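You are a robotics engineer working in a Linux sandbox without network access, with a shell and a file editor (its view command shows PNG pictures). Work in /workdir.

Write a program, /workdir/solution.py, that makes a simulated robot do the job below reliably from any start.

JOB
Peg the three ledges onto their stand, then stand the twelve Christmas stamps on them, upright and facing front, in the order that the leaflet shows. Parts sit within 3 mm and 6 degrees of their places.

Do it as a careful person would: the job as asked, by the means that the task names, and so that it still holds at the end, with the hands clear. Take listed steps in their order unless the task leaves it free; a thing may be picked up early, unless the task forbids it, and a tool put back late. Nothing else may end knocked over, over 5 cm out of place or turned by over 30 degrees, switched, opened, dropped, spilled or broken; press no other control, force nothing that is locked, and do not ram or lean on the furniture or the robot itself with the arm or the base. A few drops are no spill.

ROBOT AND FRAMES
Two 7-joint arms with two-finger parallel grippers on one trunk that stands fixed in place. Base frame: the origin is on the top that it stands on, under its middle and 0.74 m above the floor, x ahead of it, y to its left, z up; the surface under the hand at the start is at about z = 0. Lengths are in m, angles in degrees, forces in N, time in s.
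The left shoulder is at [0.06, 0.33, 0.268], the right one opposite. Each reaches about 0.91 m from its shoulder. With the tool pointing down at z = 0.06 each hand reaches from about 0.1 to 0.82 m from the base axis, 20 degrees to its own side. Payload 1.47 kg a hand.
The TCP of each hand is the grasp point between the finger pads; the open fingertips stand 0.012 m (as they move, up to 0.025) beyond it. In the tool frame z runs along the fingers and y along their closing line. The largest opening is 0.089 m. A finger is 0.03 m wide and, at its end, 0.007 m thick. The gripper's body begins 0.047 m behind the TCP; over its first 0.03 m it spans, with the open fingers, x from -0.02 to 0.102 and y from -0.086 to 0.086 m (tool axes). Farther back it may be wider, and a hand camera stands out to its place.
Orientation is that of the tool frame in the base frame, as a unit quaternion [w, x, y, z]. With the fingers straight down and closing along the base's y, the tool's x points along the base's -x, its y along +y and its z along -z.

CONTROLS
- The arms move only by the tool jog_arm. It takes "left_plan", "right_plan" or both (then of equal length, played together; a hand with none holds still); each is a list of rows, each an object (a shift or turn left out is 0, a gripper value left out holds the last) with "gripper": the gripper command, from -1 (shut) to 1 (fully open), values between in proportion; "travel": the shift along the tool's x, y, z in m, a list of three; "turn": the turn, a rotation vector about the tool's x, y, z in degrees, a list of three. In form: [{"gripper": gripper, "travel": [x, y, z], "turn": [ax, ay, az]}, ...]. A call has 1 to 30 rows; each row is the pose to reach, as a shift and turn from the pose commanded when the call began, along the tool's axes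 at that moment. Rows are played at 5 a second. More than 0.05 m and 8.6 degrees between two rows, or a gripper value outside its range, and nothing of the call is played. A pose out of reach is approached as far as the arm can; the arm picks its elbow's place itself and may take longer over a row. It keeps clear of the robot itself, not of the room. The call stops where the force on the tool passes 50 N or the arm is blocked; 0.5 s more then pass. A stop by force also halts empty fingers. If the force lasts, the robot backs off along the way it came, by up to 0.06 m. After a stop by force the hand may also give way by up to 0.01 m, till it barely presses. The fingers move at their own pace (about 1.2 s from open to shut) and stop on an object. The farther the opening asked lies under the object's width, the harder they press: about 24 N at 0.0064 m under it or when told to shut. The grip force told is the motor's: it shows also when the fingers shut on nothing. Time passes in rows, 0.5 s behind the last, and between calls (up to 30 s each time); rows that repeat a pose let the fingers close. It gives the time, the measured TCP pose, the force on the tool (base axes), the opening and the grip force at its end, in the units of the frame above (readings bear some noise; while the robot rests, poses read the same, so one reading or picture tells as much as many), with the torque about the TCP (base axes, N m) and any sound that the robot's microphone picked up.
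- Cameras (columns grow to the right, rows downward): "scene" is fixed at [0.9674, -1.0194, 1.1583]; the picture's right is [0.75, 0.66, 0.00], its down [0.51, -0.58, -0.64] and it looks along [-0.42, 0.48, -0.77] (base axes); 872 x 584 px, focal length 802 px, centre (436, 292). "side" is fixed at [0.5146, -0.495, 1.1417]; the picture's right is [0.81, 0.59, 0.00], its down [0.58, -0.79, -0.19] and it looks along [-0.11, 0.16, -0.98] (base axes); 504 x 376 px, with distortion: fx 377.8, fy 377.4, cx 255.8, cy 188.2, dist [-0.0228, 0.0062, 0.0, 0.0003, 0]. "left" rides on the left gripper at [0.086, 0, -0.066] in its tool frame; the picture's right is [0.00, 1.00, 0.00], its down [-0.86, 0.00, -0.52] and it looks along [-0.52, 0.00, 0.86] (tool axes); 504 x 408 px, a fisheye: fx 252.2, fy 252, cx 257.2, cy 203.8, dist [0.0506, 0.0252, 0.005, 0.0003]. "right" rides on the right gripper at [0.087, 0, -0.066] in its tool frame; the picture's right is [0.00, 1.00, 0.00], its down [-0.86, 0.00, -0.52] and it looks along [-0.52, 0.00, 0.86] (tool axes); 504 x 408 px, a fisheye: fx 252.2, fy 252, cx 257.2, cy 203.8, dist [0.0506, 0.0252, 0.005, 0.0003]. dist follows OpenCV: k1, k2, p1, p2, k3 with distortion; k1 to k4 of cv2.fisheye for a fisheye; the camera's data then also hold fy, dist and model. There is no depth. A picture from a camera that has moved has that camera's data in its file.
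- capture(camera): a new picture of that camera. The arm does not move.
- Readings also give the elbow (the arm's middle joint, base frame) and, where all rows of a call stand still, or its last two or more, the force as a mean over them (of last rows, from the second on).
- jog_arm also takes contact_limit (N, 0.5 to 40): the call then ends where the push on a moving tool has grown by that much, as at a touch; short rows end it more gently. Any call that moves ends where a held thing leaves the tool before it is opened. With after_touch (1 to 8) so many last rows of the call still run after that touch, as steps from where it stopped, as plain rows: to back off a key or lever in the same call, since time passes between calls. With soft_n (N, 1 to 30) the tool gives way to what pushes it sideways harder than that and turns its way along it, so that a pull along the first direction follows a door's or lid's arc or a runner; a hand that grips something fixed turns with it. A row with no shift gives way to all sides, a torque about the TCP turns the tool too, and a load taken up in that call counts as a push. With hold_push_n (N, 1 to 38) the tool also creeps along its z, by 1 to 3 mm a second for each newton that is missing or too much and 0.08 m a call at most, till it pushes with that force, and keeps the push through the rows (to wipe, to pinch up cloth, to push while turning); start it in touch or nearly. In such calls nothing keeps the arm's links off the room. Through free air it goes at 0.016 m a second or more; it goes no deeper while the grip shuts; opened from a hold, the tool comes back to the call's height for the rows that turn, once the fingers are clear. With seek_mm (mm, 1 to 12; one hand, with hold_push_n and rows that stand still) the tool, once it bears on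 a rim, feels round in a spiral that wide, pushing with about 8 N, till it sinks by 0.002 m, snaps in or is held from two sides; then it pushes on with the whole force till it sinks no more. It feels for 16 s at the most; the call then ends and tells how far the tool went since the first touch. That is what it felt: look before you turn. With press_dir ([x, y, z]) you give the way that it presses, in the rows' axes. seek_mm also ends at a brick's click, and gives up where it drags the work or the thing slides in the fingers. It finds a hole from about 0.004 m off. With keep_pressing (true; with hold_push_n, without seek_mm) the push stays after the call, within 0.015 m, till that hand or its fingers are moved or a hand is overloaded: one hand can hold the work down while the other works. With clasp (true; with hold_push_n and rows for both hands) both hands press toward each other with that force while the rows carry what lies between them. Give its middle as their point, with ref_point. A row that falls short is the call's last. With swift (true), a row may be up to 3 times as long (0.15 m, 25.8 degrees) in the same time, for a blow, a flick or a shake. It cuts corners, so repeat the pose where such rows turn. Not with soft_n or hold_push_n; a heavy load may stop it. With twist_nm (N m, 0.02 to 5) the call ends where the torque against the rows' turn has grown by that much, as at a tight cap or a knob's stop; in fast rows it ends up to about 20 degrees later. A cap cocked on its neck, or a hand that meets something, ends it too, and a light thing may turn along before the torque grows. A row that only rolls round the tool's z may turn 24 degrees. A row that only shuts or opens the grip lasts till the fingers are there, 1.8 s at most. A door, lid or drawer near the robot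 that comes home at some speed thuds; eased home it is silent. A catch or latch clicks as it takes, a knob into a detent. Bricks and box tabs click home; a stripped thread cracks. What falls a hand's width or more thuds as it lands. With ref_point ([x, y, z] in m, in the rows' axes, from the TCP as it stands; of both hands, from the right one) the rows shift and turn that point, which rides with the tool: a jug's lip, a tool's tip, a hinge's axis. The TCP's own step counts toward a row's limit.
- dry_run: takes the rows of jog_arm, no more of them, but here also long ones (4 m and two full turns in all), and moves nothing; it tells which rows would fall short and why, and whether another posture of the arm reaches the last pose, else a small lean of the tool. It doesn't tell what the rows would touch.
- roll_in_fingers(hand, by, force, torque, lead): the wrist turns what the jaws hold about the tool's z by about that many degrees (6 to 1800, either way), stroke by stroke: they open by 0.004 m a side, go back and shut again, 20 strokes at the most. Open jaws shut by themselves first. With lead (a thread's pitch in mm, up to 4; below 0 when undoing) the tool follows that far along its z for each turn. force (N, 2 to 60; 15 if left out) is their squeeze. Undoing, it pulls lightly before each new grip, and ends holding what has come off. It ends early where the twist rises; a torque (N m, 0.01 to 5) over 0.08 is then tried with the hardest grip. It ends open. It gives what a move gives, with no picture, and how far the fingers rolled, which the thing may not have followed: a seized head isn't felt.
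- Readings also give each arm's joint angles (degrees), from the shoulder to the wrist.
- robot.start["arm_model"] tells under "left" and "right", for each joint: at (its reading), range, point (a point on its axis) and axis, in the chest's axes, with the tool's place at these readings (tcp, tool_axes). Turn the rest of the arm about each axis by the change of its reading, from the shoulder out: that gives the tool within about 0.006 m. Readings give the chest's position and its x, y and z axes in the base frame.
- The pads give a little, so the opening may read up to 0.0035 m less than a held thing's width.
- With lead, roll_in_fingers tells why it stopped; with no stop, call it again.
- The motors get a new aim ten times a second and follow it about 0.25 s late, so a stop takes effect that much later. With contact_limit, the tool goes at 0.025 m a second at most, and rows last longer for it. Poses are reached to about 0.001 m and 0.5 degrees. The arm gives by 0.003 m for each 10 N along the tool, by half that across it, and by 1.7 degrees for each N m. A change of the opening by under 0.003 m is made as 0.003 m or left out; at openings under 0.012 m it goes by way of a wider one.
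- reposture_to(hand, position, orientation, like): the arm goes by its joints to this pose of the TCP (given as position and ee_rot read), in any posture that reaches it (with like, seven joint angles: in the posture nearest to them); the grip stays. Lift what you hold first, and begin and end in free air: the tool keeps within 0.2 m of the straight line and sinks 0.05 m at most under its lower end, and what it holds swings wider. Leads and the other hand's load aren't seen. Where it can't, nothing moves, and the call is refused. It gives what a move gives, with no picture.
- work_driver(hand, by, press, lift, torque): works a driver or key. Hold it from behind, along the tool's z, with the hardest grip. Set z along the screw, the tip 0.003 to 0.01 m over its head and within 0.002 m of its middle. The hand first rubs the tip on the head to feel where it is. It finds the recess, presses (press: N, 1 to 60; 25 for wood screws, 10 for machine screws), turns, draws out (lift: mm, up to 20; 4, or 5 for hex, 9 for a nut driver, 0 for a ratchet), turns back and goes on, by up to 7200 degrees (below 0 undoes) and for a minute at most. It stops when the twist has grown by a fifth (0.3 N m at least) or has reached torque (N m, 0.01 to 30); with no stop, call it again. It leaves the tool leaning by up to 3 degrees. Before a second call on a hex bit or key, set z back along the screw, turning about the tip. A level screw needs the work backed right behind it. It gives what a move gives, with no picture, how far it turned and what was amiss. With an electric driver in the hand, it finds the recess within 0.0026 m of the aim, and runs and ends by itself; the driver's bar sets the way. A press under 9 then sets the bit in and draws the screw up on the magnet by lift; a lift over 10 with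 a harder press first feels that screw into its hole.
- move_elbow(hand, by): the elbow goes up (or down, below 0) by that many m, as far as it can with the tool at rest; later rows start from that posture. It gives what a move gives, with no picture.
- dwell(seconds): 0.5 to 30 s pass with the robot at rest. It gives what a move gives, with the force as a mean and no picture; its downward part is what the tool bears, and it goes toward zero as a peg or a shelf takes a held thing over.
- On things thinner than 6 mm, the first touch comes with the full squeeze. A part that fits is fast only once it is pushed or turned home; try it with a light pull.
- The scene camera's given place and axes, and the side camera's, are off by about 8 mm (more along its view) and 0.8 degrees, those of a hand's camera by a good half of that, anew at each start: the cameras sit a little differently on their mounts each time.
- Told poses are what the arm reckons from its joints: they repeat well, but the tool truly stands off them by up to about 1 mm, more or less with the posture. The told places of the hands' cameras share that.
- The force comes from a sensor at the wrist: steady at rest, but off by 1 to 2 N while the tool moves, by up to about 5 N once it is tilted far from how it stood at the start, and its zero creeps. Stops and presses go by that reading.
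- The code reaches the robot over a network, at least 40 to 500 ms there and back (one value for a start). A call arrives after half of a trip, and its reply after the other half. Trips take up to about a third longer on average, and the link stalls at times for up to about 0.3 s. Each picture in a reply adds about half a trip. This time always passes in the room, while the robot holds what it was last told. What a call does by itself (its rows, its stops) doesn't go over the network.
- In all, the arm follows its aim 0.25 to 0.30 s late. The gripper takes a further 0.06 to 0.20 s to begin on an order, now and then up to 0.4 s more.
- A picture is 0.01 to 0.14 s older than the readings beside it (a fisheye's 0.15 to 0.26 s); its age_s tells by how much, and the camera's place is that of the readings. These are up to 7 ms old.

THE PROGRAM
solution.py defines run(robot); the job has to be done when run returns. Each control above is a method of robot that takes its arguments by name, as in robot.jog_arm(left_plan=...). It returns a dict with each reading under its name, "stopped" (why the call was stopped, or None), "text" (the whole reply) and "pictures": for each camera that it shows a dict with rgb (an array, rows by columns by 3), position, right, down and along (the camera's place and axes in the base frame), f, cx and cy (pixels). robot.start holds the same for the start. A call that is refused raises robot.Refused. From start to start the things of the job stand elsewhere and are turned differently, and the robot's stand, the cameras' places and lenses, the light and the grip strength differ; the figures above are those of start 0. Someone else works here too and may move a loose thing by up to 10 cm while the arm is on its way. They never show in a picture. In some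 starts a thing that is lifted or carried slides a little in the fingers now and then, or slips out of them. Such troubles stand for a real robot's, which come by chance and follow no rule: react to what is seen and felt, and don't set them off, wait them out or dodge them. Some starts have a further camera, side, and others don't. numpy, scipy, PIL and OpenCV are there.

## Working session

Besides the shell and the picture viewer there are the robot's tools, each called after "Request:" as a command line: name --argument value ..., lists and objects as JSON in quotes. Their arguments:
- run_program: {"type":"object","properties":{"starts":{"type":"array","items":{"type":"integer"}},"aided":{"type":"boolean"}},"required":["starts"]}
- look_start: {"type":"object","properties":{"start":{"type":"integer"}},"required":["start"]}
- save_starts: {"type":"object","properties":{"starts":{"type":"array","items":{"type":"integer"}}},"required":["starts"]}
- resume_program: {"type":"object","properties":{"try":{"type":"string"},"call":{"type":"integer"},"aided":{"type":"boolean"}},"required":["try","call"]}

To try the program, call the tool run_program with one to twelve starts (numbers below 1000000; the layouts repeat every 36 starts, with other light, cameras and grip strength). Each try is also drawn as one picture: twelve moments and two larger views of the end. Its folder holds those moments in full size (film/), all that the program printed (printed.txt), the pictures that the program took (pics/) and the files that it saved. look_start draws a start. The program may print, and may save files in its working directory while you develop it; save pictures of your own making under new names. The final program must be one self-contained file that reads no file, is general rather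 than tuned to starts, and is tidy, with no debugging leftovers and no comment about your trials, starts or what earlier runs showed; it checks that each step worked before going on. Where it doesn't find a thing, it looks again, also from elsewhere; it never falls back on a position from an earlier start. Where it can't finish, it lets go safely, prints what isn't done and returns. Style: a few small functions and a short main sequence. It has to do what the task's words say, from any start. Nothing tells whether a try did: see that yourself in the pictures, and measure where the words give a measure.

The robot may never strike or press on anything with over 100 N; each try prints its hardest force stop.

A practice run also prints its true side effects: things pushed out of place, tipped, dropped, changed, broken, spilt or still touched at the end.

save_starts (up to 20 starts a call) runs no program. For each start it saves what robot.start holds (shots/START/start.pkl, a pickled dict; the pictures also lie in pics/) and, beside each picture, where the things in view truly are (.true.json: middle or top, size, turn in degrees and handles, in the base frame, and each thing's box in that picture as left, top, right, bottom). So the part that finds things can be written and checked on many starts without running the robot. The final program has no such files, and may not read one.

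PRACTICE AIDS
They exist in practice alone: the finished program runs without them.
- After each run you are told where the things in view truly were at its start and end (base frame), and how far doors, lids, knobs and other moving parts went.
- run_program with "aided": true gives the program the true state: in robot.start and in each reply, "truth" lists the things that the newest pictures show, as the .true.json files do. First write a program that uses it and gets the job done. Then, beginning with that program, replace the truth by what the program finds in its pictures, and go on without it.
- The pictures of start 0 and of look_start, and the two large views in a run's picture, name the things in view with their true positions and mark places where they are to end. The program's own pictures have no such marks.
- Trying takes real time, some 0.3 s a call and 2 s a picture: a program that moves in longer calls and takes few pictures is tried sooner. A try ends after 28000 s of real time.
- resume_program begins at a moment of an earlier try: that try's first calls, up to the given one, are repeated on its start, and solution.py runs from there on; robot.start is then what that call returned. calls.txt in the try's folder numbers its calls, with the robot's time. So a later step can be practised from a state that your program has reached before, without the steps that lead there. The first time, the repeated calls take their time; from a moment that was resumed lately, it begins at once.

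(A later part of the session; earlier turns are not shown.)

```bash
cd /workdir && cat src/p2.py
```

```text
# ---------------------------------------------------------------- pictures

class View:
    """A picture of the fisheye on the hand; `mount` corrects the told pose of the camera."""

    def __init__(self, picture, mount):
        self.rgb = picture["rgb"].astype(np.float32)
        self.focus = np.array([picture["f"], picture["fy"]])
        self.centre = np.array([picture["cx"], picture["cy"]])
        self.lens = np.r_[picture["dist"][::-1], 1]
        self.told = shift(picture["position"])
        self.told[:3, :3] = Rotation.from_matrix(np.transpose([picture[k] for k in ("right", "down", "along")])).as_matrix()
        self.pose = self.told @ mount

    def pixels(self, points):
        local = apply(inv(self.pose), points)
        off = np.hypot(local[..., :1], local[..., 1:2]) + 1e-9
        angle = np.arctan2(off, local[..., 2:])
        return local[..., :2] / off * angle * np.polyval(self.lens, angle ** 2) * self.focus + self.centre

    def rays(self, pixels):
        flat = (pixels - self.centre) / self.focus
        angle = off = np.linalg.norm(flat, axis=-1, keepdims=True) + 1e-9
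        for _ in range(15):
            angle = off / np.polyval(self.lens, angle ** 2)
        return np.concatenate([flat / off * np.sin(angle), np.cos(angle)], -1)

    def colours(self, points):
        """The colours at a grid of points, and where the open fingers leave them in sight."""
        u, v = np.moveaxis(self.pixels(points).astype(np.float32), -1, 0)
        side = abs(u - self.centre[0])
        seen = (side < 242) & (v > 3) & (v < 390) & ((v < 250) | (side < 75))
        return cv2.remap(self.rgb, u, v, cv2.INTER_LINEAR, borderMode=cv2.BORDER_REPLICATE), seen


def grid(pose, size, cell):
    """Points on the xy plane of a pose: rows run along its x, columns along its y."""
    x, y = (np.arange(-half, half + 1) * cell for half in np.round(np.divide(size, 2 * cell)))
    return apply(pose, np.stack(np.broadcast_arrays(x[:, None], y, 0.0), -1))


def blurred(values, sigma):
    return cv2.GaussianBlur(values, (0, 0), sigma)


def warmth(colours):
    """High on wood, in any light."""
    return (colours[..., 0] - colours[..., 2]) / (colours[..., 0] + colours[..., 2] + 10)


def pallor(colours):
    """Low on the mat and on wood, high where a clear tray veils the mat."""
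    return colours.min(-1) / (colours.max(-1) + 10)


def greenness(colours):
    return (colours[..., 1] - colours[..., 0]) / (colours[..., 1] + colours[..., 0] + 10)


def darkness(colours):
    return -np.log(colours.max(-1) + 8)


def patches(mask, least):
    """The outlines, as (row, column) points, of what is at least that many cells wide in a mask."""
    mask = cv2.morphologyEx(mask.astype(np.uint8), cv2.MORPH_OPEN, np.ones((least, least)))
    return [outline[:, 0, ::-1] for outline in cv2.findContours(mask, cv2.RETR_EXTERNAL, cv2.CHAIN_APPROX_NONE)[0]]


def search(chart_at, pose, reach, cell, turns):
    """The pose that scores best among the shifts and turns of `pose` in its xy plane, and its score."""
    found = []
    for angle in turns:
        frame = pose @ turn(Z, angle)
        chart = chart_at(frame, 2 * reach, cell)
        best = np.unravel_index(chart.argmax(), chart.shape) - (np.array(chart.shape) - 1) / 2
        found.append((frame @ shift(*best * cell, 0), chart.max()))
    return max(found, key=lambda result: result[1])


def marks_in(views, feature, marks, enough):
    """Charts for `search`: the share of the marks, given as (middle, size), at which `feature` stands out."""
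    def relief(view, frame, span, cell, size):
        half = np.round(np.divide(size, 2 * cell)).astype(int)
        rim = half + round(0.01 / cell)
        colours, seen = view.colours(grid(frame, span + 2 * cell * rim, cell))
        values = (feature(colours) - blurred(feature(colours), 0.005 / cell)) * seen
        return cv2.blur(values, 2 * half[::-1] + 1)[rim[0]:-rim[0], rim[1]:-rim[1]]

    return lambda frame, span, cell: np.mean(
        [np.tanh(sum(relief(view, frame @ shift(middle), span, cell, size) for view in views) / enough)
         for middle, size in marks], 0)


def find_mount(views, faces):
    """The correction of the camera's pose with which all views put the stamps' prints at the same places."""
    plane = grid(faces, (0.4, 0.9), 0.001)
    sift, features, pairs = cv2.SIFT_create(contrastThreshold=0.02), [], []
    for view in views:
        colours, seen = view.colours(plane)
        keys, looks = sift.detectAndCompute(colours.mean(2).astype(np.uint8), seen.astype(np.uint8))
        points = apply(faces, [(key.pt[1] / 1000 - 0.2, key.pt[0] / 1000 - 0.45, 0) for key in keys])
        features.append((view.told, points, view.rays(view.pixels(points)), looks))
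    for (told_a, at_a, rays_a, looks_a), (told_b, at_b, rays_b, looks_b) in itertools.combinations(features, 2):
        for best, second in cv2.BFMatcher().knnMatch(looks_a, looks_b, k=2):
            a, b = best.queryIdx, best.trainIdx
            if best.distance < 0.7 * second.distance and np.linalg.norm(at_a[a] - at_b[b]) < 0.02:
                pairs.append(((told_a, told_b), (rays_a[a], rays_b[b])))
    if len(pairs) < 60:
        raise Trouble("the pictures share too few features to set the camera by")
    told, rays = map(np.array, zip(*pairs))

    def gaps(change):
        poses = told @ nudge(change)
        eyes, ways = poses[..., :3, 3], (poses[..., :3, :3] @ rays[..., None])[..., 0]
        hits = eyes + ways * (faces[2, 3] - eyes[..., 2:]) / ways[..., 2:]
        return 1000 * (hits[:, 0] - hits[:, 1]).ravel()

    change = np.zeros(6)
    for scale in (2, 1, 0.3):
        change = least_squares(gaps, change, loss="cauchy", f_scale=scale).x
    return nudge(change)


# ---------------------------------------------------------------- finding things

SPOT = (0.006, 0.006)
HOLES = [((0, y, LEDGE_FLOOR), SPOT) for y in (-PEG_Y, PEG_Y)]


def pegs(pegged):
    """The marks of the pegs in the rows that are known to be bare (False) or to bear a ledge (True)."""
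    return [((STEPS[row][0], y, STEPS[row][1] + (PEG_TIP if state else 0.0075)), SPOT)
            for row, state in pegged.items() for y in (-PEG_Y, PEG_Y)]


def find_stand(views, guess, pegged):
    """The stand's pose from its wooden pegs, or None."""
    chart_at = marks_in(views, warmth, pegs(pegged), 0.05 * len(views))
    for reach, turns in ((0.006, range(-1, 2)), (0.15, range(-15, 16))):
        pose, _ = search(chart_at, guess, reach, 0.0015, turns)
        pose, score = search(chart_at, pose, 0.003, 0.0003, np.arange(-1, 1.1, 0.1))
        if score > 0.6:
            return pose
    return None


def find_tray(view, guess):
    """The pose of a clear tray, which is pale up to its rim; or None."""
    inside, outside = (marks_in([view], pallor, [((*np.add(middle, np.sign(middle) * offset), 0.033), np.multiply(size, 0.8))
                                                 for middle, size in TRAY_WALLS], 0.05) for offset in (-0.0015, 0.0045))
    pose, score = search(lambda *where: inside(*where) - outside(*where), guess, 0.1, 0.0015, range(-12, 13))
    return pose if score > 0.7 else None


def find_ledges(view, middle):
    """The poses (of the underside, y along it) of the ledges that lie on the mat, from their holes."""
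    mat, ledges = raised(middle, MAT), []
    chart = marks_in([view], darkness, [((0, 0, LEDGE_FLOOR), SPOT)], 1)(mat, 0.6, 0.001)
    holes = [apply(mat, [*outline.mean(0) / 1000 - 0.3, 0]) for outline in patches(chart > 0.25, 2)]
    for right, left in itertools.combinations(sorted(holes, key=lambda hole: hole[1]), 2):
        if abs(np.linalg.norm(left - right) - 2 * PEG_Y) < 0.004:
            pose = shift((left + right) / 2) @ turn(Z, np.degrees(np.arctan2(right[0] - left[0], left[1] - right[1])))
            between = blurred(view.colours(grid(raised(pose, LEDGE_FLOOR), (0.02, 0.28), 0.001))[0], 2)
            if np.ptp(greenness(between)) < 0.12 and np.ptp(darkness(between)) < 1.2:
                ledges.append(search(marks_in([view], darkness, HOLES, 1), pose, 0.002, 0.0003, np.arange(-0.5, 0.6, 0.1))[0])
    return ledges


def shows_tip(view, peg):
    """Whether the tip of a peg shows in the hole of a dark ledge."""
    red = view.colours(grid(peg, (0.024, 0.024), 0.001))[0][..., 0]
    off = np.hypot(*np.mgrid[-12:13, -12:13])
    return np.percentile(red[(off > 9) & (off < 12)], 90) < 0.65 * np.median(red[off < 3])


def find_leaflet(view):
    """The pose of the middle one of the three bars on the leaflet (x down the sheet), or None."""
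    guess = view.pose @ turn(X, 15) @ shift(0, 0, 0.27) @ turn(Z, -90) @ turn(X, 180)
    points = grid(np.eye(4), (0.45, 0.8), 0.001)
    colours, seen = view.colours(apply(guess, points))
    grey, ends = colours.max(2), []
    for outline in patches(seen & (grey < 0.55 * cv2.morphologyEx(grey, cv2.MORPH_CLOSE, np.ones((25, 25)))), 4):
        sides = cv2.minAreaRect(outline)[1]
        if max(sides) > 150 and min(sides) < 22:
            rows, columns = outline.T
            line = np.polyfit(columns, rows, 1)
            ends.append([(np.polyval(line, column), column, 0) for column in (columns.min() - 0.5, columns.max() + 0.5)])
    if len(ends) != 3:
        return None
    pixels = view.pixels(apply(guess, points[0, 0] + np.reshape(sorted(ends), (6, 3)) / 1000))
    drawn = [(x * BAR_PITCH, y * BAR_LENGTH / 2, 0) for x in (-1, 0, 1) for y in (-1, 1)]
    fit = least_squares(lambda change: (view.pixels(apply(guess @ nudge(change), drawn)) - pixels).ravel(), np.zeros(6))
    return guess @ nudge(fit.x) if abs(fit.fun).max() < 2 else None


def read_leaflet(view, sheet):
    """The stamps that are drawn on the bars, row by row from the top left."""
    stamps = []
    for row in range(3):
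        points = grid(shift((row - 1) * BAR_PITCH - 0.043, 0, 0), (0.078, BAR_LENGTH), 0.0005)
        tan = blurred(warmth(view.colours(apply(sheet, points))[0]), 1)
        corners = [(points[tuple(outline.min(0))], points[tuple(outline.max(0))])
                   for outline in patches(tan > np.percentile(tan, 20) + 0.07, 7)]
        tiles = sorted((c for c in corners if min((c[1] - c[0])[:2]) > 0.03), key=lambda c: c[0][1])
        for column, (low, high) in enumerate(tiles):
            drawn = sheet @ shift((low + high) / 2) @ np.diag([DRAWN_SCALE] * 3 + [1])
            stamps.append(Stamp(row, column, (high - low)[:2] / DRAWN_SCALE, (view, drawn)))
    return stamps


def shades(view, pose, size, cell):
    """What stays of a print under other light: the fine changes of its brightness and its hues."""
    colours = view.colours(grid(pose, size, cell))[0]
    red, green, blue = np.moveaxis(blurred(np.log(colours + 0.3 * colours.mean() + 1), 1), -1, 0)
    values = np.dstack([(red + green + blue) / 3, (red - green) / 2, (green - blue) / 2])
    return values - blurred(values, 3)


class Stamp:
    """Its pose is that of its face: x down the picture, y to the picture's right, z out of it."""

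    def __init__(self, row, column, size, sample, detail=0.001):
        self.row, self.column, self.size = row, column, size
        self.sample, self.detail = sample, detail  # a view with the pose at which it shows the print, and how finely
        self.pose, self.stands = None, False

    def __str__(self):
        return f"stamp {self.column + 1} of row {self.row + 1}"

    def box(self):
        return self.pose @ shift(0, 0, -THICKNESS / 2), (*self.size, THICKNESS)

    def place(self, stand):
        x, z = STEPS[self.row]
        foot = stand @ shift(x, (self.column - 1.5) * SPACING, z + LEDGE_FLOOR)
        return foot @ shift(THICKNESS / 2, 0, self.size[0] / 2) @ turn(Y, 90)

    def align(self, view, pose, free):
        """Fits the pose to a view in the `free` ones of its six freedoms; also gives the likeness (up to 1)."""
        def look(view, pose):
            values = shades(view, pose, self.size - 0.008, self.detail)
            values = (values - values.mean((0, 1))).ravel()
            return values / (np.linalg.norm(values) + 1e-9)

        steps, sample = np.eye(6)[list(free)] * 600 * self.detail, look(*self.sample)
        for _ in range(30):
            slopes = np.transpose([look(view, pose @ nudge(step)) - look(view, pose @ nudge(-step)) for step in steps]) / 2
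            change = np.linalg.lstsq(slopes, sample - look(view, pose), rcond=None)[0] @ steps
            pose = pose @ nudge(change.clip(-3, 3))
            if abs(change).max() < 0.03:
                break
        return pose, look(view, pose) @ sample

    def seek(self, view, guess, reach, turns, free):
        """The pose of its face in a view, in or near the plane of `guess`; or None."""
        def chart_at(frame, span, cell):
            return cv2.matchTemplate(shades(view, frame, self.size - 0.008 + span, cell),
                                     shades(*self.sample, self.size - 0.008, cell), cv2.TM_CCOEFF_NORMED)

        pose, _ = search(chart_at, guess, reach, 0.0015, turns)
        pose, likeness = self.align(view, pose, free)
        return pose if likeness > 0.75 else None
```

```bash
cd /workdir && cat src/p3.py
```

```text
# ---------------------------------------------------------------- the bench

# Hand poses to look from, in the frame of the stand (x to its front) as it was first seen.
FRONT, MIDDLE = tool(0.12, 0, 0.24, 0, -36), tool(0.2, 0, 0.2)
ACROSS = {-1: tool(0.05, -0.08, 0.18, -90, 30), 1: tool(0.06, 0.09, 0.18, 90, 25)}
AT_TRAY = {-1: [tool(0.16, -0.26, 0.16, -60, 15), tool(0.18, -0.26, 0.16, 50, 10), tool(0.14, -0.28, 0.16, 0, 15)],
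           1: [tool(0.22, 0.28, 0.16, -40, -15), tool(0.14, 0.28, 0.16, 0, 15)]}
AT_LEAFLET = [tool(-0.1, -0.33, 0.27, 20, -48), tool(-0.08, -0.36, 0.28, 10, -42), tool(-0.06, -0.28, 0.28, 25, -48)]

FLAT, HELD = (0, 1, 5), (0, 2, 4)  # how a stamp can move when it lies, and between the fingers


class Bench:
    """The right arm, and what it knows of the things on the table."""

    def __init__(self, robot):
        self.robot, self.arm = robot, Arm(robot, "right")
        self.mount = np.eye(4)
        self.table = self.stand = shift(0.29, -0.275, 0)  # where the search for the stand begins
        self.pegged = dict.fromkeys(range(3), False)
        self.leaflet, self.trays, self.ledges, self.stamps = None, {}, [], []
        self.tare, self.trail = 0, []  # the empty hand's load, and its way since it took hold of something

    def boxes(self, but=None):
        boxes = [(self.stand @ shift((x - 0.054) / 2, 0, 0), (x + 0.106, 0.328, 2 * z + 0.03)) for x, z in STEPS]
        boxes += [(tray @ shift(*middle, 0), (*size, 0.066)) for tray in self.trays.values() for middle, size in TRAY_WALLS]
        boxes += [(raised(ledge, LEDGE[2] / 2), LEDGE) for ledge in self.ledges if ledge is not but]
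        boxes += [stamp.box() for stamp in self.stamps if stamp.pose is not None and stamp is not but]
        return boxes + ([] if self.leaflet is None else [(self.leaflet @ shift(-0.03, -0.055, 0), (0.3, 0.42, 0.01))])

    def room(self, hand, opening, width=None, but=None):
        """How far a hand at that pose, as it shuts to `width`, is from the mat and all but one of the things."""
        points = apply(hand, hand_points(opening, width or opening))
        return min(clearance(points, self.boxes(but)), points[:, 2].min() - MAT)

    def travel(self, pose):
        """Swings to a pose in free air, by way of a point before the stand if the direct way is not clear."""
        arm = self.arm
        ends = min(self.room(hand, arm.opening) for hand in (arm.pose, pose))
        for least, via in itertools.product((0.025, 0.01), ([], *([self.table @ tool(0.2, y, 0.22)] for y in (0, -0.2, 0.2)))):
            route = [(stop, arm.posture(stop)) for stop in (*via, pose)]
            if all(joints is not None for _, joints in route):
                legs = itertools.pairwise([arm.joints, *(joints for _, joints in route)])
                way = [arm.forward(joints) for leg in legs for joints in np.linspace(*leg, 12)]
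                if min(self.room(hand, arm.opening) for hand in way) > min(least, ends - 0.002):
                    with contextlib.suppress(self.robot.Refused):
                        return [arm.swing(*stop) for stop in route]
        raise Trouble("the hand has no clear way")

    def look(self, place=None):
        """A picture from where the hand is, or with open fingers from another place."""
        if place is not None:
            self.travel(place)
            self.arm.go(self.arm.aim, FULL_OPENING, rest=2)
        return View(self.robot.capture(camera="right")["pictures"]["right"], self.mount)

    def take(self, hand, width):
        """Goes down to a pose and shuts the fingers on something of that width."""
        self.tare = self.arm.load
        if not self.arm.feel(hand, 4, 0.003):
            raise Trouble("the fingers met something on their way down")
        self.arm.grip(0)
        if abs(self.arm.opening - width) > 0.003:
            raise Trouble("the fingers did not get the right hold")
        self.trail = [self.arm.aim]

    def carry(self, pose, **options):
        self.arm.go(pose, **options)
        self.trail.append(pose)
        if self.arm.opening < 0.015:
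            raise Trouble("it slipped out of the fingers")

    def lift(self, height):
        self.carry(raised(self.arm.aim, height), step=0.015)
        if self.arm.load > self.tare + 2.5:
            raise Trouble("something else hangs on it")

    def set_in(self, pose, rim, tries, limit):
        """Lowers what is held past a rim of that height till it bears; `tries` are shifts aside, each with its slack."""
        arm = self.arm
        for aside, slack in tries:
            aim = shift(*aside, 0) @ pose
            arm.go(raised(aim, rim + 0.005), step=0.01)
            if arm.feel(raised(aim, -0.007), limit, 0.007 + slack):
                if arm.pose[2, 3] < aim[2, 3] - 0.005:
                    raise Trouble("there is nothing under it")
                return
            arm.go(raised(arm.aim, 0.004))
        raise Trouble("it does not go down into its place")

    def let_go(self, away, margin=0.01):
        """Opens the fingers a little and draws them back."""
        self.trail = []
        self.arm.grip(self.arm.opening + margin)
        self.arm.go(shift(away) @ self.arm.aim, step=0.015, rest=3)

    def drag(self, thing, top, size):
        """Presses the shut fingers on a hemmed-in thing and draws it to where it has the most room."""
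        def room(way):
            outline = apply(shift(way) @ top, box_points((-size[0] / 2, -size[1] / 2, -0.005), (size[0] / 2, size[1] / 2, -0.005), 12))
            edge = 0.29 - apply(inv(self.table), outline)[:, 0].max()
            return min(clearance(outline, self.boxes(thing)), edge + 0.02)

        arm = self.arm
        way = max((turn(Z, angle)[:3, 0] * 0.025 for angle in range(0, 360, 15)),
                  key=lambda way: room(way) + room(way / 2) + room(way / 4))
        hand = first((hand for hand in (top @ pinch(0, 0, 0, 0, heading) for heading in (-90, 90, 0, 180))
                      if arm.reaches(hand, raised(hand, 0.07))), "it is out of reach")
        self.travel(raised(hand, 0.07))
        arm.go(raised(hand, 0.008), 0, rest=5)
        arm.feel(raised(hand, -0.005), 3, 0.01)
        arm.go(shift(way) @ arm.aim, step=0.003, hold_push_n=5)
        arm.go(raised(arm.aim, 0.07))

    def back_off(self):
        """Puts back what the hand holds where it took it, and lifts the hand clear."""
        arm = self.arm
        arm.go(arm.aim, rest=4)
        if self.trail and arm.opening > 0.015:
            for pose in self.trail[:0:-1]:
                arm.go(pose)
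            arm.feel(self.trail[0], 4, 0.003)
        self.let_go(Z * 0.06)


# ---------------------------------------------------------------- looking round

def first(results, trouble):
    """The first result that is not None."""
    for result in results:
        if result is not None:
            return result
    raise Trouble(trouble)


def glance_at_stand(bench):
    """The stand's rough pose, and the picture from its front that shows it."""
    for offset in ((0, 0, 0), (0, 0, 0.06), (0, 0.12, 0.06), (0, -0.12, 0.06)):
        view = bench.look(bench.stand @ shift(offset) @ FRONT)
        stand = find_stand([view], bench.stand, bench.pegged)
        if stand is not None:
            return stand, view
    raise Trouble("the stand was not found")


def measure_stand(bench):
    """Notes the stand's exact pose from a close look at each of its ends, and gives these pictures."""
    for _ in range(3):
        views = {side: bench.look(bench.stand @ ACROSS[side]) for side in (1, -1)}
        stand = find_stand(views.values(), bench.stand, bench.pegged)
        if stand is not None and near(stand, bench.stand, 0.02):
            bench.stand = stand
            return views
        bench.stand = glance_at_stand(bench)[0]
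    raise Trouble("the stand's pegs were not found")


def read_order(bench, place):
    view = bench.look(bench.table @ place)
    bench.leaflet = find_leaflet(view)
    stamps = [] if bench.leaflet is None else read_leaflet(view, bench.leaflet)
    return stamps if [stamp.row for stamp in stamps] == [0] * 4 + [1] * 4 + [2] * 4 else None


def survey(bench):
    """Finds the stand, sets the camera by a round of pictures, and reads the leaflet."""
    bench.table = bench.stand = glance_at_stand(bench)[0]
    views = {side: [bench.look(bench.table @ place) for place in (ACROSS[side], *AT_TRAY[side])] for side in (1, -1)}
    bench.mount = find_mount(views[1] + views[-1], bench.table @ shift(0.12, 0, TRAY_FLOOR + THICKNESS))
    bench.stamps = first((read_order(bench, place) for place in AT_LEAFLET), "the leaflet could not be read")
    for side, (*_, slanted, view) in views.items():
        view.pose, slanted.pose = view.told @ bench.mount, slanted.told @ bench.mount
        note_tray(bench, side, view)
    measure_stand(bench)


def note_tray(bench, side, view):
    """Notes where the tray on that side is, and the stamps in it."""
    guess = bench.trays.get(side, bench.table @ shift(0.12, side * 0.3, 0))
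    bench.trays[side] = first([find_tray(view, guess)], "a tray was not found")
    note_stamps(bench, view, bench.trays[side], 0.17)


def note_stamps(bench, view, middle, reach):
    """Notes the stamps that lie face up around a point of the table."""
    for stamp in bench.stamps:
        if not stamp.stands:
            pose = stamp.seek(view, raised(middle, TRAY_FLOOR + THICKNESS), reach, range(0, 360, 15), FLAT)
            if pose is not None:
                in_tray = any(all(abs((inv(tray) @ pose)[:2, 3]) < (0.14, 0.095)) for tray in bench.trays.values())
                stamp.pose = stamp.align(view, raised(pose, 0 if in_tray else MAT - TRAY_FLOOR), FLAT)[0]


def hunt(bench, stamp):
    """Looks over the table till the stamp is found."""
    stamp.pose = None
    for side in sorted((-1, 0, 1), key=lambda side: abs((inv(bench.table) @ bench.arm.pose)[1, 3] - side * 0.3)):
        if side:
            note_tray(bench, side, bench.look(bench.table @ AT_TRAY[side][-1]))
        else:
            note_stamps(bench, bench.look(bench.table @ MIDDLE), bench.table @ shift(0.2, 0, 0), 0.22)
        if stamp.pose is not None:
            return
    raise Trouble("it was not found")


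# ---------------------------------------------------------------- the ledges

LEDGE_GRASP = pinch(LEDGE[0], 0, -0.01, 0.011, -90, 40)
PEG_TRIES = [(aside, 0.003) for aside in ((0, 0), (-0.0015, 0), (0.0015, 0), (0, -0.0015), (0, 0.0015))]


def choose_ledge(bench):
    """The ledge nearest to the stand that has room for the fingers, and the opening for it."""
    for _ in range(3):
        bench.ledges = first((find_ledges(bench.look(bench.table @ place), bench.table @ shift(0.2, 0, 0)) or None
                              for place in (MIDDLE, raised(MIDDLE, 0.08), shift(0.06, 0, 0.05) @ MIDDLE)), "no ledge was found")
        bench.ledges.sort(key=lambda ledge: ledge[0, 3])
        for opening, ledge in itertools.product(LEDGE[0] + np.array([0.014, 0.007]), bench.ledges):
            if bench.room(ledge @ LEDGE_GRASP, opening, LEDGE[0], ledge) > 0.0015:
                return ledge, opening
        bench.drag(bench.ledges[-1], raised(bench.ledges[-1], LEDGE_FLOOR), LEDGE)
    raise Trouble("the fingers have no room at any ledge")


def pick_ledge(bench):
    arm, (ledge, opening) = bench.arm, choose_ledge(bench)
    hand = ledge @ LEDGE_GRASP
    bench.travel(raised(hand, 0.1))
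    arm.go(raised(hand, 0.025), opening, rest=4)
    if not shows(bench.look(), darkness, HOLES[0], 1, ledge, 0.003):
        raise Trouble("the ledge has moved")
    bench.take(hand, LEDGE[0])
    if not shows(bench.look(), darkness, HOLES[0], 1, ledge, 0.003):
        raise Trouble("the ledge has moved")


def shows(view, feature, mark, enough, pose, reach):
    """Whether a mark of the thing at that pose is within reach of its place."""
    found, score = search(marks_in([view], feature, [mark], enough), pose, 2 * reach, 0.0004, [0])
    return score > 0.25 and near(found, pose, reach)


def peg_ledge(bench, row):
    arm, (x, z) = bench.arm, STEPS[row]
    pick_ledge(bench)
    seat = bench.stand @ shift(x, 0, z) @ LEDGE_GRASP
    bench.lift(0.02)
    bench.carry(raised(arm.aim, seat[2, 3] + 0.03 - arm.aim[2, 3]))
    bench.carry(shift(0.036, 0, 0.03) @ seat, rest=3)
    view = bench.look()
    if not shows(view, darkness, HOLES[0], 1, arm.pose @ inv(LEDGE_GRASP), 0.008):
        raise Trouble("the ledge has slid in the fingers")
    if not shows(view, warmth, pegs({row: False})[0], 0.1, bench.stand, 0.007):
        raise Trouble("the stand has moved")
    bench.carry(raised(seat, 0.023), step=0.015)
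    bench.set_in(seat, PEG_TIP + 0.003, PEG_TRIES, 5)
    bench.let_go(Z * 0.05)
    arm.go(shift(0.1 - x, 0, 0) @ arm.aim)


def ledge_is_on(bench, row):
    bench.pegged.pop(row, None)
    views, (x, z) = measure_stand(bench), STEPS[row]
    bench.pegged[row] = all(shows_tip(view, bench.stand @ shift(x, side * PEG_Y, z + PEG_TIP)) for side, view in views.items())
    return bench.pegged[row]


# ---------------------------------------------------------------- the stamps

LIP_TRIES = [((x, 0), slack) for slack in (0.001, 0.002) for x in (0, -0.002, 0.002)]


def standing_grasp(stamp):
    """The hold by the sides, from the front and above, with which a stamp is stood on its ledge."""
    height, width = stamp.size
    return pinch(width, height / 2 - 0.0196, 0, -0.0115, 0, 45)


def can_take(bench, stamp, hand, opening, width):
    way = [raised(hand, height) for height in (0, 0.02, 0.045, 0.07)]
    return all(bench.room(pose, opening, width, stamp) > 0.001 for pose in way) and bench.arm.reaches(way[0], way[-1])


def pick_stamp(bench, stamp, grasp, width, opening):
    """Takes hold of a lying stamp after a last close look; gives a picture of it in the fingers."""
    bench.travel(raised(stamp.pose @ grasp, 0.07))
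    bench.arm.go(raised(stamp.pose @ grasp, 0.03), opening, rest=4)
    confirm(stamp, bench.look())
    bench.arm.go(raised(stamp.pose @ grasp, 0.025))
    bench.take(stamp.pose @ grasp, width)
    view = bench.look()
    confirm(stamp, view)
    return view


def confirm(stamp, view):
    pose = stamp.seek(view, stamp.pose, 0.005, [0], FLAT)
    if pose is None or not near(pose, stamp.pose, 0.006, 6):
        raise Trouble("it has moved")
    stamp.pose = pose


def free_spot(bench, stamp, grasp):
    """A pose on the mat to which this grasp can bring the stamp and from which it can be stood."""
    for y, heading in itertools.product((0, -0.08, 0.08), (90, -90, 45, -45)):
        pose = bench.table @ shift(0.2, y, MAT + THICKNESS) @ turn(Z, heading)
        if all(can_take(bench, stamp, pose @ hold, 0.075, 0.04) for hold in (grasp, standing_grasp(stamp))):
            return pose
    return None


def bring_out(bench, stamp):
    """Lays a stamp that is badly placed for the standing grasp on the free mat before the stand."""
    for margin, tilt, quarter in itertools.product((0.016, 0.006), (0, 20), range(4)):
        width = stamp.size[1 - quarter % 2]
        grasp = pinch(width, 0, 0, -0.014, 90 * quarter, tilt)
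        spot = free_spot(bench, stamp, grasp) if can_take(bench, stamp, stamp.pose @ grasp, width + margin, width) else None
        if spot is not None:
            pick_stamp(bench, stamp, grasp, width, width + margin)
            stamp.pose = None
            bench.lift(0.07)
            bench.travel(raised(spot @ grasp, 0.07))
            bench.trail = [spot @ grasp]
            bench.carry(raised(spot @ grasp, 0.012))
            bench.arm.feel(raised(spot @ grasp, -0.004), 2, 0.008)
            bench.let_go(Z * 0.06)
            return
    bench.drag(stamp, stamp.pose, stamp.size)


def opening_for(bench, stamp):
    """The opening with which the standing grasp can take the stamp as it lies, or None."""
    for opening in stamp.size[1] + np.array([0.016, 0.008]):
        if abs(heading_of(stamp.pose)) < 100 and can_take(bench, stamp, stamp.pose @ standing_grasp(stamp), opening, stamp.size[1]):
            return opening
    return None


def stand_stamp(bench, stamp):
    arm, place = bench.arm, stamp.place(bench.stand)
    if stamp.pose is None:
        hunt(bench, stamp)
    for _ in range(3):
        if opening_for(bench, stamp) is None:
            bring_out(bench, stamp)
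            hunt(bench, stamp)
    opening = first([opening_for(bench, stamp)], "the fingers have no room at it")
    view = pick_stamp(bench, stamp, standing_grasp(stamp), stamp.size[1], opening)
    held, grasp = Stamp(stamp.row, stamp.column, stamp.size, (view, stamp.pose), 0.0004), inv(stamp.pose) @ arm.pose
    bench.lift(0.05)
    bench.carry(tool(*arm.aim[:3, 3], heading_of(stamp.pose), 15))
    for y in (np.clip((inv(bench.stand) @ arm.aim)[1, 3], -0.17, 0.17), (inv(bench.stand) @ place)[1, 3]):
        bench.carry(bench.stand @ tool(0.16, y, 0.085, 0, 15))
    for offset, guard in (((-0.03, 0, 0.06), {}), ((-0.014, 0, 0), {"contact_limit": 6})):
        bench.carry(place @ shift(offset) @ grasp, rest=2, **guard)
        pose = held.seek(bench.look(), arm.pose @ inv(grasp), 0.008, [0], HELD)
        if pose is None or not near(arm.pose, pose @ standing_grasp(stamp), 0.015, 12):
            raise Trouble("it has slid in the fingers")
        grasp = inv(pose) @ arm.pose
    bench.set_in(place @ grasp, LEDGE[2] - LEDGE_FLOOR, LIP_TRIES, 2)
    bench.let_go(arm.aim[:3, 2] * -0.05)
    arm.go(arm.aim @ shift(0, 0, -0.05))


def stamp_is_on(bench, stamp):
    stand, view = glance_at_stand(bench)
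    if not near(stand, bench.stand, 0.006, 2):
        bench.stand = stand
        measure_stand(bench)
    for other in bench.stamps:
        if other.stands or other is stamp:
            place = other.place(bench.stand)
            pose = other.seek(view, place, 0.006, [0], (1, 2))
            other.stands = pose is not None and near(pose, place, 0.008)
            other.pose = place if other.stands else None
    return stamp.stands


# ---------------------------------------------------------------- the job

def persist(bench, step, is_done, thing, attempts):
    """Tries a step till its check holds; after trouble, the hand is first made safe."""
    for _ in range(attempts):
        try:
            step(bench, thing)
        except (Trouble, bench.robot.Refused) as trouble:
            print(f"{step.__name__} {thing}: {trouble}")
            bench.back_off()
        if is_done(bench, thing):
            return True
    return False


def run(robot):
    bench, left = Bench(robot), Arm(robot, "left")
    try:
        left.go(shift(0.36, 0.5, 0.34) @ turn(Z, 45) @ shift(-left.aim[:3, 3]) @ left.aim, step=0.04)
        survey(bench)
        for row in (2, 1, 0):
            if not persist(bench, peg_ledge, ledge_is_on, row, 5):
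                raise Trouble(f"ledge {row + 1} is not on its pegs")
        bench.ledges = []
        for stamp in bench.stamps * 2:
            if not stamp.stands:
                persist(bench, stand_stamp, stamp_is_on, stamp, 2)
    except (Trouble, robot.Refused) as trouble:
        print(f"Stopped: {trouble}")
    for stamp in bench.stamps:
        if not stamp.stands:
            print(f"Not done: {stamp}")
```

```bash
cd /workdir && cat dev/debug.py dev/env2.py dev/x_drop.py dev/x_drop1.py dev/data.py; ls runs | tail -30; diff src/p3.py src_016/p3.py | head -150
```

```text
# ================================================================ development log
import json as _json, sys as _sys, time as _time
np.set_printoptions(precision=2, suppress=True, linewidth=220)
_LOG, _T = [], {}
_print0, _F = print, open('dbg.txt', 'w')
def print(*a):
    _print0(*a, file=_F, flush=True)
    if not str(a[0]).startswith('  '): _print0('[pic %d]' % len(_LOG), *a)
_NAMES = [n + ' stamp' for n in ['snowman', 'candy cane', 'cottage', 'lantern', 'cocoa', 'wool hat', 'pudding', 'skate', 'sled', 'robin', 'drum', 'bow']]
def _chain(n=2):
    f, out = _sys._getframe(n), []
    while f and f.f_code.co_name not in ('run', '_run0'):
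        if not f.f_code.co_name.startswith(('_', '<')) and f.f_code.co_name not in ('first', 'persist'): out.append(f.f_code.co_name)
        f = f.f_back
    return '/'.join(out[::-1])
def _pe(a, b): w = inv(a) @ b; return np.r_[w[:3, 3] * 1000, turn_of(w)]
class _Proxy:
    def __init__(s, robot): s._r = robot; s.start = robot.start; s.Refused = robot.Refused; s.n = 0; s.last = robot.start; s.bench = None
    def __getattr__(s, name):
        def call(**k):
            s.n += 1
            r = getattr(s._r, name)(**k)
            if name == 'capture':
                b = s.bench
                _LOG.append(dict(tag='%03d' % len(_LOG), who=_chain(), call=s.n, truth=r.get('truth'), pose=b.arm.pose.tolist(), aim=b.arm.aim.tolist(), opening=b.arm.opening, cam=k['camera'], mount=b.mount.tolist(), stand=b.stand.tolist()))
                _json.dump(_LOG, open('log.json', 'w'))
                print('  [pic %03d call %d] %s' % (len(_LOG) - 1, s.n, _LOG[-1]['who']))
                new = {}
                for t in r.get('truth') or []: new.setdefault(t['name'], []).append(t)
                for nme, ts in new.items():
                    if len(ts) == 1 and nme != 'stamp ledge' and nme in _T and (np.linalg.norm(np.subtract(ts[0]['centre'], _T[nme][0]['centre'])) > 0.0015 or abs(ts[0]['tilt'] - _T[nme][0]['tilt']) > 2) and np.linalg.norm(np.subtract(ts[0]['centre'], b.arm.pose[:3, 3])) > 0.035:
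                        print('    TRUTH', nme, _T[nme][0]['centre'], '->', ts[0]['centre'], ts[0]['yaw'], ts[0]['tilt'])
                _T.update(new)
            elif 'right_position' in r:
                s.last = r
                extra = [l[:150] for l in r['text'].split('\n') if not l.startswith(('left', 'right', 'chest', 't:')) and 'as much as was asked' not in l]
                print('  (%d t=%.0f %s %s) %s F%s o=%.4f q%s %s %s' % (s.n, r['t'], name[:4], _chain(), np.array(r['right_position']) * 1000, r['right_wrist_force'], r['right_opening'], np.round(r['right_joint angles']).astype(int), 'TOUCH' if r['stopped'] and "row's line" in r['stopped'] else '', extra or ''))
            return r
        return call
_init0 = Bench.__init__
def _init(self, robot): _init0(self, robot); robot.bench = self; _T['bench'] = self
Bench.__init__ = _init
_seek0 = Stamp.seek
def _seek(self, view, guess, reach, turns, free):
    p = _seek0(self, view, guess, reach, turns, free); t = _T.get(_NAMES[self.row * 4 + self.column]); e = ''
    if p is not None and t:
        t = t[0]; e = _pe(shift(t['centre']) @ turn(Z, t['yaw'] - 90) @ turn(Y, 90 - t['tilt']) @ shift(0, 0, 0.012), p)
    if _sys._getframe(1).f_code.co_name == 'stamp_is_on' and p is not None and _T['like'] > 0.85: return p
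    if reach < 0.05 or p is not None: print('    seek', self, 'like %.2f' % _T.get('like', 0), None if p is None else _pe(guess, p), 'err', e)
    return p
Stamp.seek = _seek
_align0 = Stamp.align
def _align(self, *a): r = _align0(self, *a); _T['like'] = r[1]; return r
Stamp.align = _align
_search0 = search
def search(c, pose, reach, cell, turns):
    r = _search0(c, pose, reach, cell, turns); w = _sys._getframe(1).f_code.co_name
    if w not in ('seek',): print('    search', w, _pe(pose, r[0])[[0, 1, 5]], 'score %.2f' % r[1])
    return r
_fs0 = find_stand
def find_stand(*a):
    p = _fs0(*a); t = _T.get('ledge stand')
    if p is not None and t: print('    STAND err', _pe(shift(*t[0]['centre'][:2], 0) @ turn(Z, t[0]['yaw'] - 90), p)[[0, 1, 5]])
    return p
_st0 = shows_tip
def shows_tip(view, peg):
    red = view.colours(grid(peg, (0.024, 0.024), 0.001))[0][..., 0]; off = np.hypot(*np.mgrid[-12:13, -12:13])
    print('    tip', np.percentile(red[(off > 9) & (off < 12)], 90), np.median(red[off < 3])); return _st0(view, peg)
_si0 = Bench.set_in
def _set_in(self, pose, *a):
    _si0(self, pose, *a); print('    SETIN', (self.arm.pose[:3, 3] - pose[:3, 3]) * 1000)
Bench.set_in = _set_in
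_run0 = run
def run(robot):
    t0 = _time.process_time(); _run0(_Proxy(robot)); print('END cpu', _time.process_time() - t0)
import sys,time,pickle,os,json,glob
sys.path[:0]=['/workdir/dev']
for _f in ('p1','p2','p3'):
    if os.path.exists(f'/workdir/src/{_f}.py'): exec(compile(open(f'/workdir/src/{_f}.py').read(),_f,'exec'))
from data import load_run,mont
np.set_printoptions(precision=2,suppress=True,linewidth=200)
def getrun(d):
    D=load_run('/workdir/runs/'+d); M=np.load(f'/workdir/tmp/mount_{d}.npy')
    for e in D.values():
        if e['cam']=='right': e['view']=View(e['pic'],M)
    st=[t for t in D['over']['truth'] if t['name']=='ledge stand'][0]
    return D,shift(*st['centre'][:2],0)@turn(Z,st['yaw']-90)
NAMES=[n+' stamp' for n in ['snowman','candy cane','cottage','lantern','cocoa','wool hat','pudding','skate','sled','robin','drum','bow']]
SZ=np.array([(54,44),(52,40),(50,47),(53,42),(45,43),(46,41),(44,46),(47,45),(38,47),(42,44),(40,42),(41,46)])
def trueface(e,i):
    t=[t for t in e['truth'] if t['name']==NAMES[i]]
    if not t: return None
    t=t[0]; return shift(t['centre'])@turn(Z,t['yaw']-90)@turn(Y,90-t['tilt'])@shift(0,0,0.012)
def perr(a,b): w=inv(a)@b; return np.r_[w[:3,3]*1000,turn_of(w)]
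def draw(view,boxes,top=True):
    im=view.rgb.astype(np.uint8).copy()
    for P,s in boxes:
        c=np.array([(-1,-1,1),(-1,1,1),(1,1,1),(1,-1,1),(-1,-1,1)])*np.divide(s,2)
        pts=np.vstack([np.linspace(a,b,12) for a,b in zip(c,c[1:])])
        for u in view.pixels(apply(P,pts)): cv2.circle(im,(int(round(u[0])),int(round(u[1]))),1,(255,0,0),-1)
    return im
def run2(d):
    d=sorted(glob.glob('/workdir/runs/'+d+'*'))[0]; D=load_run(d); M=np.array(list(D.values())[-1]['mount'])
    for e in D.values():
        e['view']=View(e['pic'],M); e['stand']=np.array(e['stand']); e['M']=M
        st=[t for t in e['truth'] or [] if t['name']=='ledge stand']
        if st: e['S']=shift(*st[0]['centre'][:2],0)@turn(Z,st[0]['yaw']-90)
    return list(D.values())

# ---- experiment: drop every stamp somewhere on its way, and take pictures of it
import random as _random
_DROP = dict(left=None)
_ga0 = _Proxy.__getattr__
def _ga(s, name):
    f = _ga0(s, name)
    if name != 'jog_arm': return f
    def call(**k):
        rows = k.get('right_plan')
        if rows and _DROP['left'] is not None and s.bench.trail and _DROP.get('from', 'carry') in _chain():
            if _DROP['left'] < len(rows):
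                n = _DROP['left']; _DROP['left'] = None
                g = 2 * (s.bench.arm.opening + 0.005) / FULL_OPENING - 1
                rows = [dict(r) for r in rows[:n + 3]]
                for r in rows[n:]: r['gripper'] = g
                r = f(right_plan=rows); p = apply(inv(s.bench.stand), r['right_position']) * 1000
                r = dict(f(right_plan=[{'gripper': g}, {'gripper': -1}, {'gripper': -1}])); r['stopped'] = 'INJECTED drop at %s tilt %.0f' % (p.round(), np.degrees(np.arcsin(s.bench.arm.pose[0, 2])))
                return r
            _DROP['left'] -= len(rows)
        return f(**k)
    return call
_Proxy.__getattr__ = _ga
def _run0(robot):
    bench, left = Bench(robot), Arm(robot, "left")
    left.go(shift(0.36, 0.5, 0.34) @ turn(Z, 45) @ shift(-left.aim[:3, 3]) @ left.aim, step=0.04)
    survey(bench)
    for row in (2, 1, 0): persist(bench, peg_ledge, ledge_is_on, row, 5)
    bench.ledges = []
    rnd = _random.Random(int(robot.start['right_position'][0] * 1e6) + int(robot.start['pictures']['right']['rgb'].sum()))
    for i, stamp in enumerate(bench.stamps):
        if stamp.pose is None: continue
        _DROP['left'] = rnd.randint(3, 50) if i % 3 == 0 else rnd.randint(28, 50) if i % 3 == 1 else None
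        try: stand_stamp(bench, stamp); _DROP['left'] = None; stamp_is_on(bench, stamp); continue
        except (Trouble, robot.Refused) as t: print(stamp, t)
        _DROP['left'] = None
        try:
            bench.back_off(); stamp_is_on(bench, stamp); bench.look(bench.table @ MIDDLE)
            t = _T[_NAMES[i]][0]; c = apply(inv(bench.stand), t['centre']); print('LANDED', _NAMES[i], (c * 1000).round(), t['yaw'], t['tilt'])
            if c[2] < 0: continue
            stamp.pose = shift(t['centre']) @ turn(Z, t['yaw'] - 90) @ turn(Y, 90 - t['tilt']) @ shift(0, 0, 0.012)
            for h, tl in ((0, 15), (60, -10), (-60, -10)):
                cam = turn(Z, h) @ turn(Y, -tl) @ turn(X, 180)
                pose = shift(t['centre']) @ cam @ shift(-0.086, 0, 0.066) @ shift(0.52 * 0.19, 0, -0.86 * 0.19)
                try: bench.look(pose)
                except Trouble as e: print('   no view', h, e)
        except (Trouble, robot.Refused) as t: print('  after', t)
import json,glob,cv2,numpy as np
def load_run(d):
    """tag -> log entry with the picture dict under 'pic'"""
    log=json.load(open(d+'/log.json')); files=[f for f in sorted(glob.glob(d+'/pics/*.json')) if '/000_' not in f and 'true' not in f]
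    assert len(files)==len(log),(len(files),len(log)); out={}
    for e,f in zip(log,files):
        pic=json.load(open(f)); pic['rgb']=cv2.imread(f[:-4]+'png')[:,:,::-1].copy(); e['pic']=pic; e['file']=f[:-4]+'png'
        for k in ('pose','aim'): e[k]=np.array(e[k])
        t=e['tag']
        while t in out: t+='+'
        out[t]=e
    return out
def mont(ims,cols,out='/workdir/tmp/a.png',scale=1,names=None):
    ims=[np.ascontiguousarray(np.clip(i,0,255).astype(np.uint8)[:,:,::-1] if i.ndim==3 else np.dstack([np.clip(i,0,255).astype(np.uint8)]*3)) for i in ims]
    if scale!=1: ims=[cv2.resize(m,None,fx=scale,fy=scale,interpolation=cv2.INTER_CUBIC if scale>1 else cv2.INTER_AREA) for m in ims]
    for i,n in zip(ims,names or []): cv2.putText(i,str(n),(3,13),0,.45,(0,0,255),1)
    h=max(i.shape[0] for i in ims); w=max(i.shape[1] for i in ims)
    ims=[np.pad(i,((0,h-i.shape[0]+2),(0,w-i.shape[1]+2),(0,0))) for i in ims]
    while len(ims)%cols: ims.append(np.zeros_like(ims[0]))
    cv2.imwrite(out,np.vstack([np.hstack(ims[i:i+cols]) for i in range(0,len(ims),cols)]))
if __name__=='__main__':
    import sys
    D=load_run(sys.argv[1]); n=sys.argv[4:]
    if not n: print(list(D))
    else: mont([D[k]['pic']['rgb'] for k in n],int(sys.argv[2]),scale=float(sys.argv[3]),names=n)
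006_start2
007_start2
008_start2
009_start15
009_start21
009_start34
010_start34
011_start34
012_start34
013_start34
014_start34
015_start34
016_start1
016_start10
016_start11
016_start12
016_start13
016_start3
016_start4
016_start5
016_start6
016_start7
016_start8
016_start9
017_start14
017_start16
017_start17
017_start18
017_start19
017_start23
6c6
< FRONT, MIDDLE = tool(0.12, 0, 0.24, 0, -36), tool(0.2, 0, 0.2)
---
> FRONT, MIDDLE = tool(0.12, 0, 0.24, 0, -28), tool(0.2, 0, 0.2)
24c24
<         self.tare, self.trail = 0, []  # the empty hand's load, and its way since it took hold of something
---
>         self.trail = []  # the way that the hand has come since it took hold of something
33,36c33,35
<     def room(self, hand, opening, width=None, but=None):
<         """How far a hand at that pose, as it shuts to `width`, is from the mat and all but one of the things."""
<         points = apply(hand, hand_points(opening, width or opening))
<         return min(clearance(points, self.boxes(but)), points[:, 2].min() - MAT)
---
>     def room(self, hand, opening, but=None):
>         """How far a hand at that pose is from all but one of the things."""
>         return clearance(apply(hand, hand_points(opening)), self.boxes(but))
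40,42c39,40
<         arm = self.arm
<         ends = min(self.room(hand, arm.opening) for hand in (arm.pose, pose))
<         for least, via in itertools.product((0.025, 0.01), ([], *([self.table @ tool(0.2, y, 0.22)] for y in (0, -0.2, 0.2)))):
---
>         arm, routes = self.arm, []
>         for via in ([], *([self.table @ tool(0.2, y, 0.22)] for y in (0, -0.2, 0.2))):
47,50c45,52
<                 if min(self.room(hand, arm.opening) for hand in way) > min(least, ends - 0.002):
<                     with contextlib.suppress(self.robot.Refused):
<                         return [arm.swing(*stop) for stop in route]
<         raise Trouble("the hand has no clear way")
---
>                 routes.append((min(min(self.room(hand, arm.opening), hand[2, 3] - 0.045) for hand in way), route))
>                 if routes[-1][0] > 0.025:
>                     break
>         room, route = max(routes, key=lambda found: round(found[0], 2), default=(0, None))
>         if room < 0.005:
>             raise Trouble("the hand has no clear way")
>         for stop in route:
>             arm.swing(*stop)
61d62
<         self.tare = self.arm.load
75,79d75
<     def lift(self, height):
<         self.carry(raised(self.arm.aim, height), step=0.015)
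<         if self.arm.load > self.tare + 2.5:
<             raise Trouble("something else hangs on it")
< 
120d115
<         arm.go(arm.aim, rest=4)
173,174c168,169
<     for side, (*_, slanted, view) in views.items():
<         view.pose, slanted.pose = view.told @ bench.mount, slanted.told @ bench.mount
---
>     for side, (*_, view) in views.items():
>         view.pose = view.told @ bench.mount
222c217
<             if bench.room(ledge @ LEDGE_GRASP, opening, LEDGE[0], ledge) > 0.0015:
---
>             if bench.room(ledge @ LEDGE_GRASP, opening, ledge) > 0.0015:
250c245
<     bench.lift(0.02)
---
>     bench.carry(raised(arm.aim, 0.02), step=0.01)
282,284c277,278
< def can_take(bench, stamp, hand, opening, width):
<     way = [raised(hand, height) for height in (0, 0.02, 0.045, 0.07)]
<     return all(bench.room(pose, opening, width, stamp) > 0.001 for pose in way) and bench.arm.reaches(way[0], way[-1])
---
> def can_take(bench, stamp, hand, opening):
>     return bench.room(hand, opening, stamp) > 0.001 and bench.arm.reaches(hand, raised(hand, 0.07))
310c304
<         if all(can_take(bench, stamp, pose @ hold, 0.075, 0.04) for hold in (grasp, standing_grasp(stamp))):
---
>         if all(can_take(bench, stamp, pose @ hold, 0.075) for hold in (grasp, standing_grasp(stamp))):
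320c314
<         spot = free_spot(bench, stamp, grasp) if can_take(bench, stamp, stamp.pose @ grasp, width + margin, width) else None
---
>         spot = free_spot(bench, stamp, grasp) if can_take(bench, stamp, stamp.pose @ grasp, width + margin) else None
324c318
<             bench.lift(0.07)
---
>             bench.carry(raised(bench.arm.aim, 0.07))
337c331
<         if abs(heading_of(stamp.pose)) < 100 and can_take(bench, stamp, stamp.pose @ standing_grasp(stamp), opening, stamp.size[1]):
---
>         if abs(heading_of(stamp.pose)) < 100 and can_take(bench, stamp, stamp.pose @ standing_grasp(stamp), opening):
352,356c346,349
<     held, grasp = Stamp(stamp.row, stamp.column, stamp.size, (view, stamp.pose), 0.0004), inv(stamp.pose) @ arm.pose
<     bench.lift(0.05)
<     bench.carry(tool(*arm.aim[:3, 3], heading_of(stamp.pose), 15))
<     for y in (np.clip((inv(bench.stand) @ arm.aim)[1, 3], -0.17, 0.17), (inv(bench.stand) @ place)[1, 3]):
<         bench.carry(bench.stand @ tool(0.16, y, 0.085, 0, 15))
---
>     held, grasp = Stamp(stamp.row, stamp.column, stamp.size, (view, stamp.pose)), inv(stamp.pose) @ arm.pose
>     bench.carry(raised(arm.aim, 0.05), step=0.02)
>     bench.carry(tool(*arm.aim[:3, 3], heading_of(stamp.pose), 10), step=0.04)
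>     bench.carry(bench.stand @ tool(0.17, (inv(bench.stand) @ place)[1, 3], 0.1, 0, -25), step=0.04)
362c355,356
<         grasp = inv(pose) @ arm.pose
---
>         if not near(pose @ grasp, arm.pose, 0.0025, 4):
>             grasp = inv(pose) @ arm.pose
```

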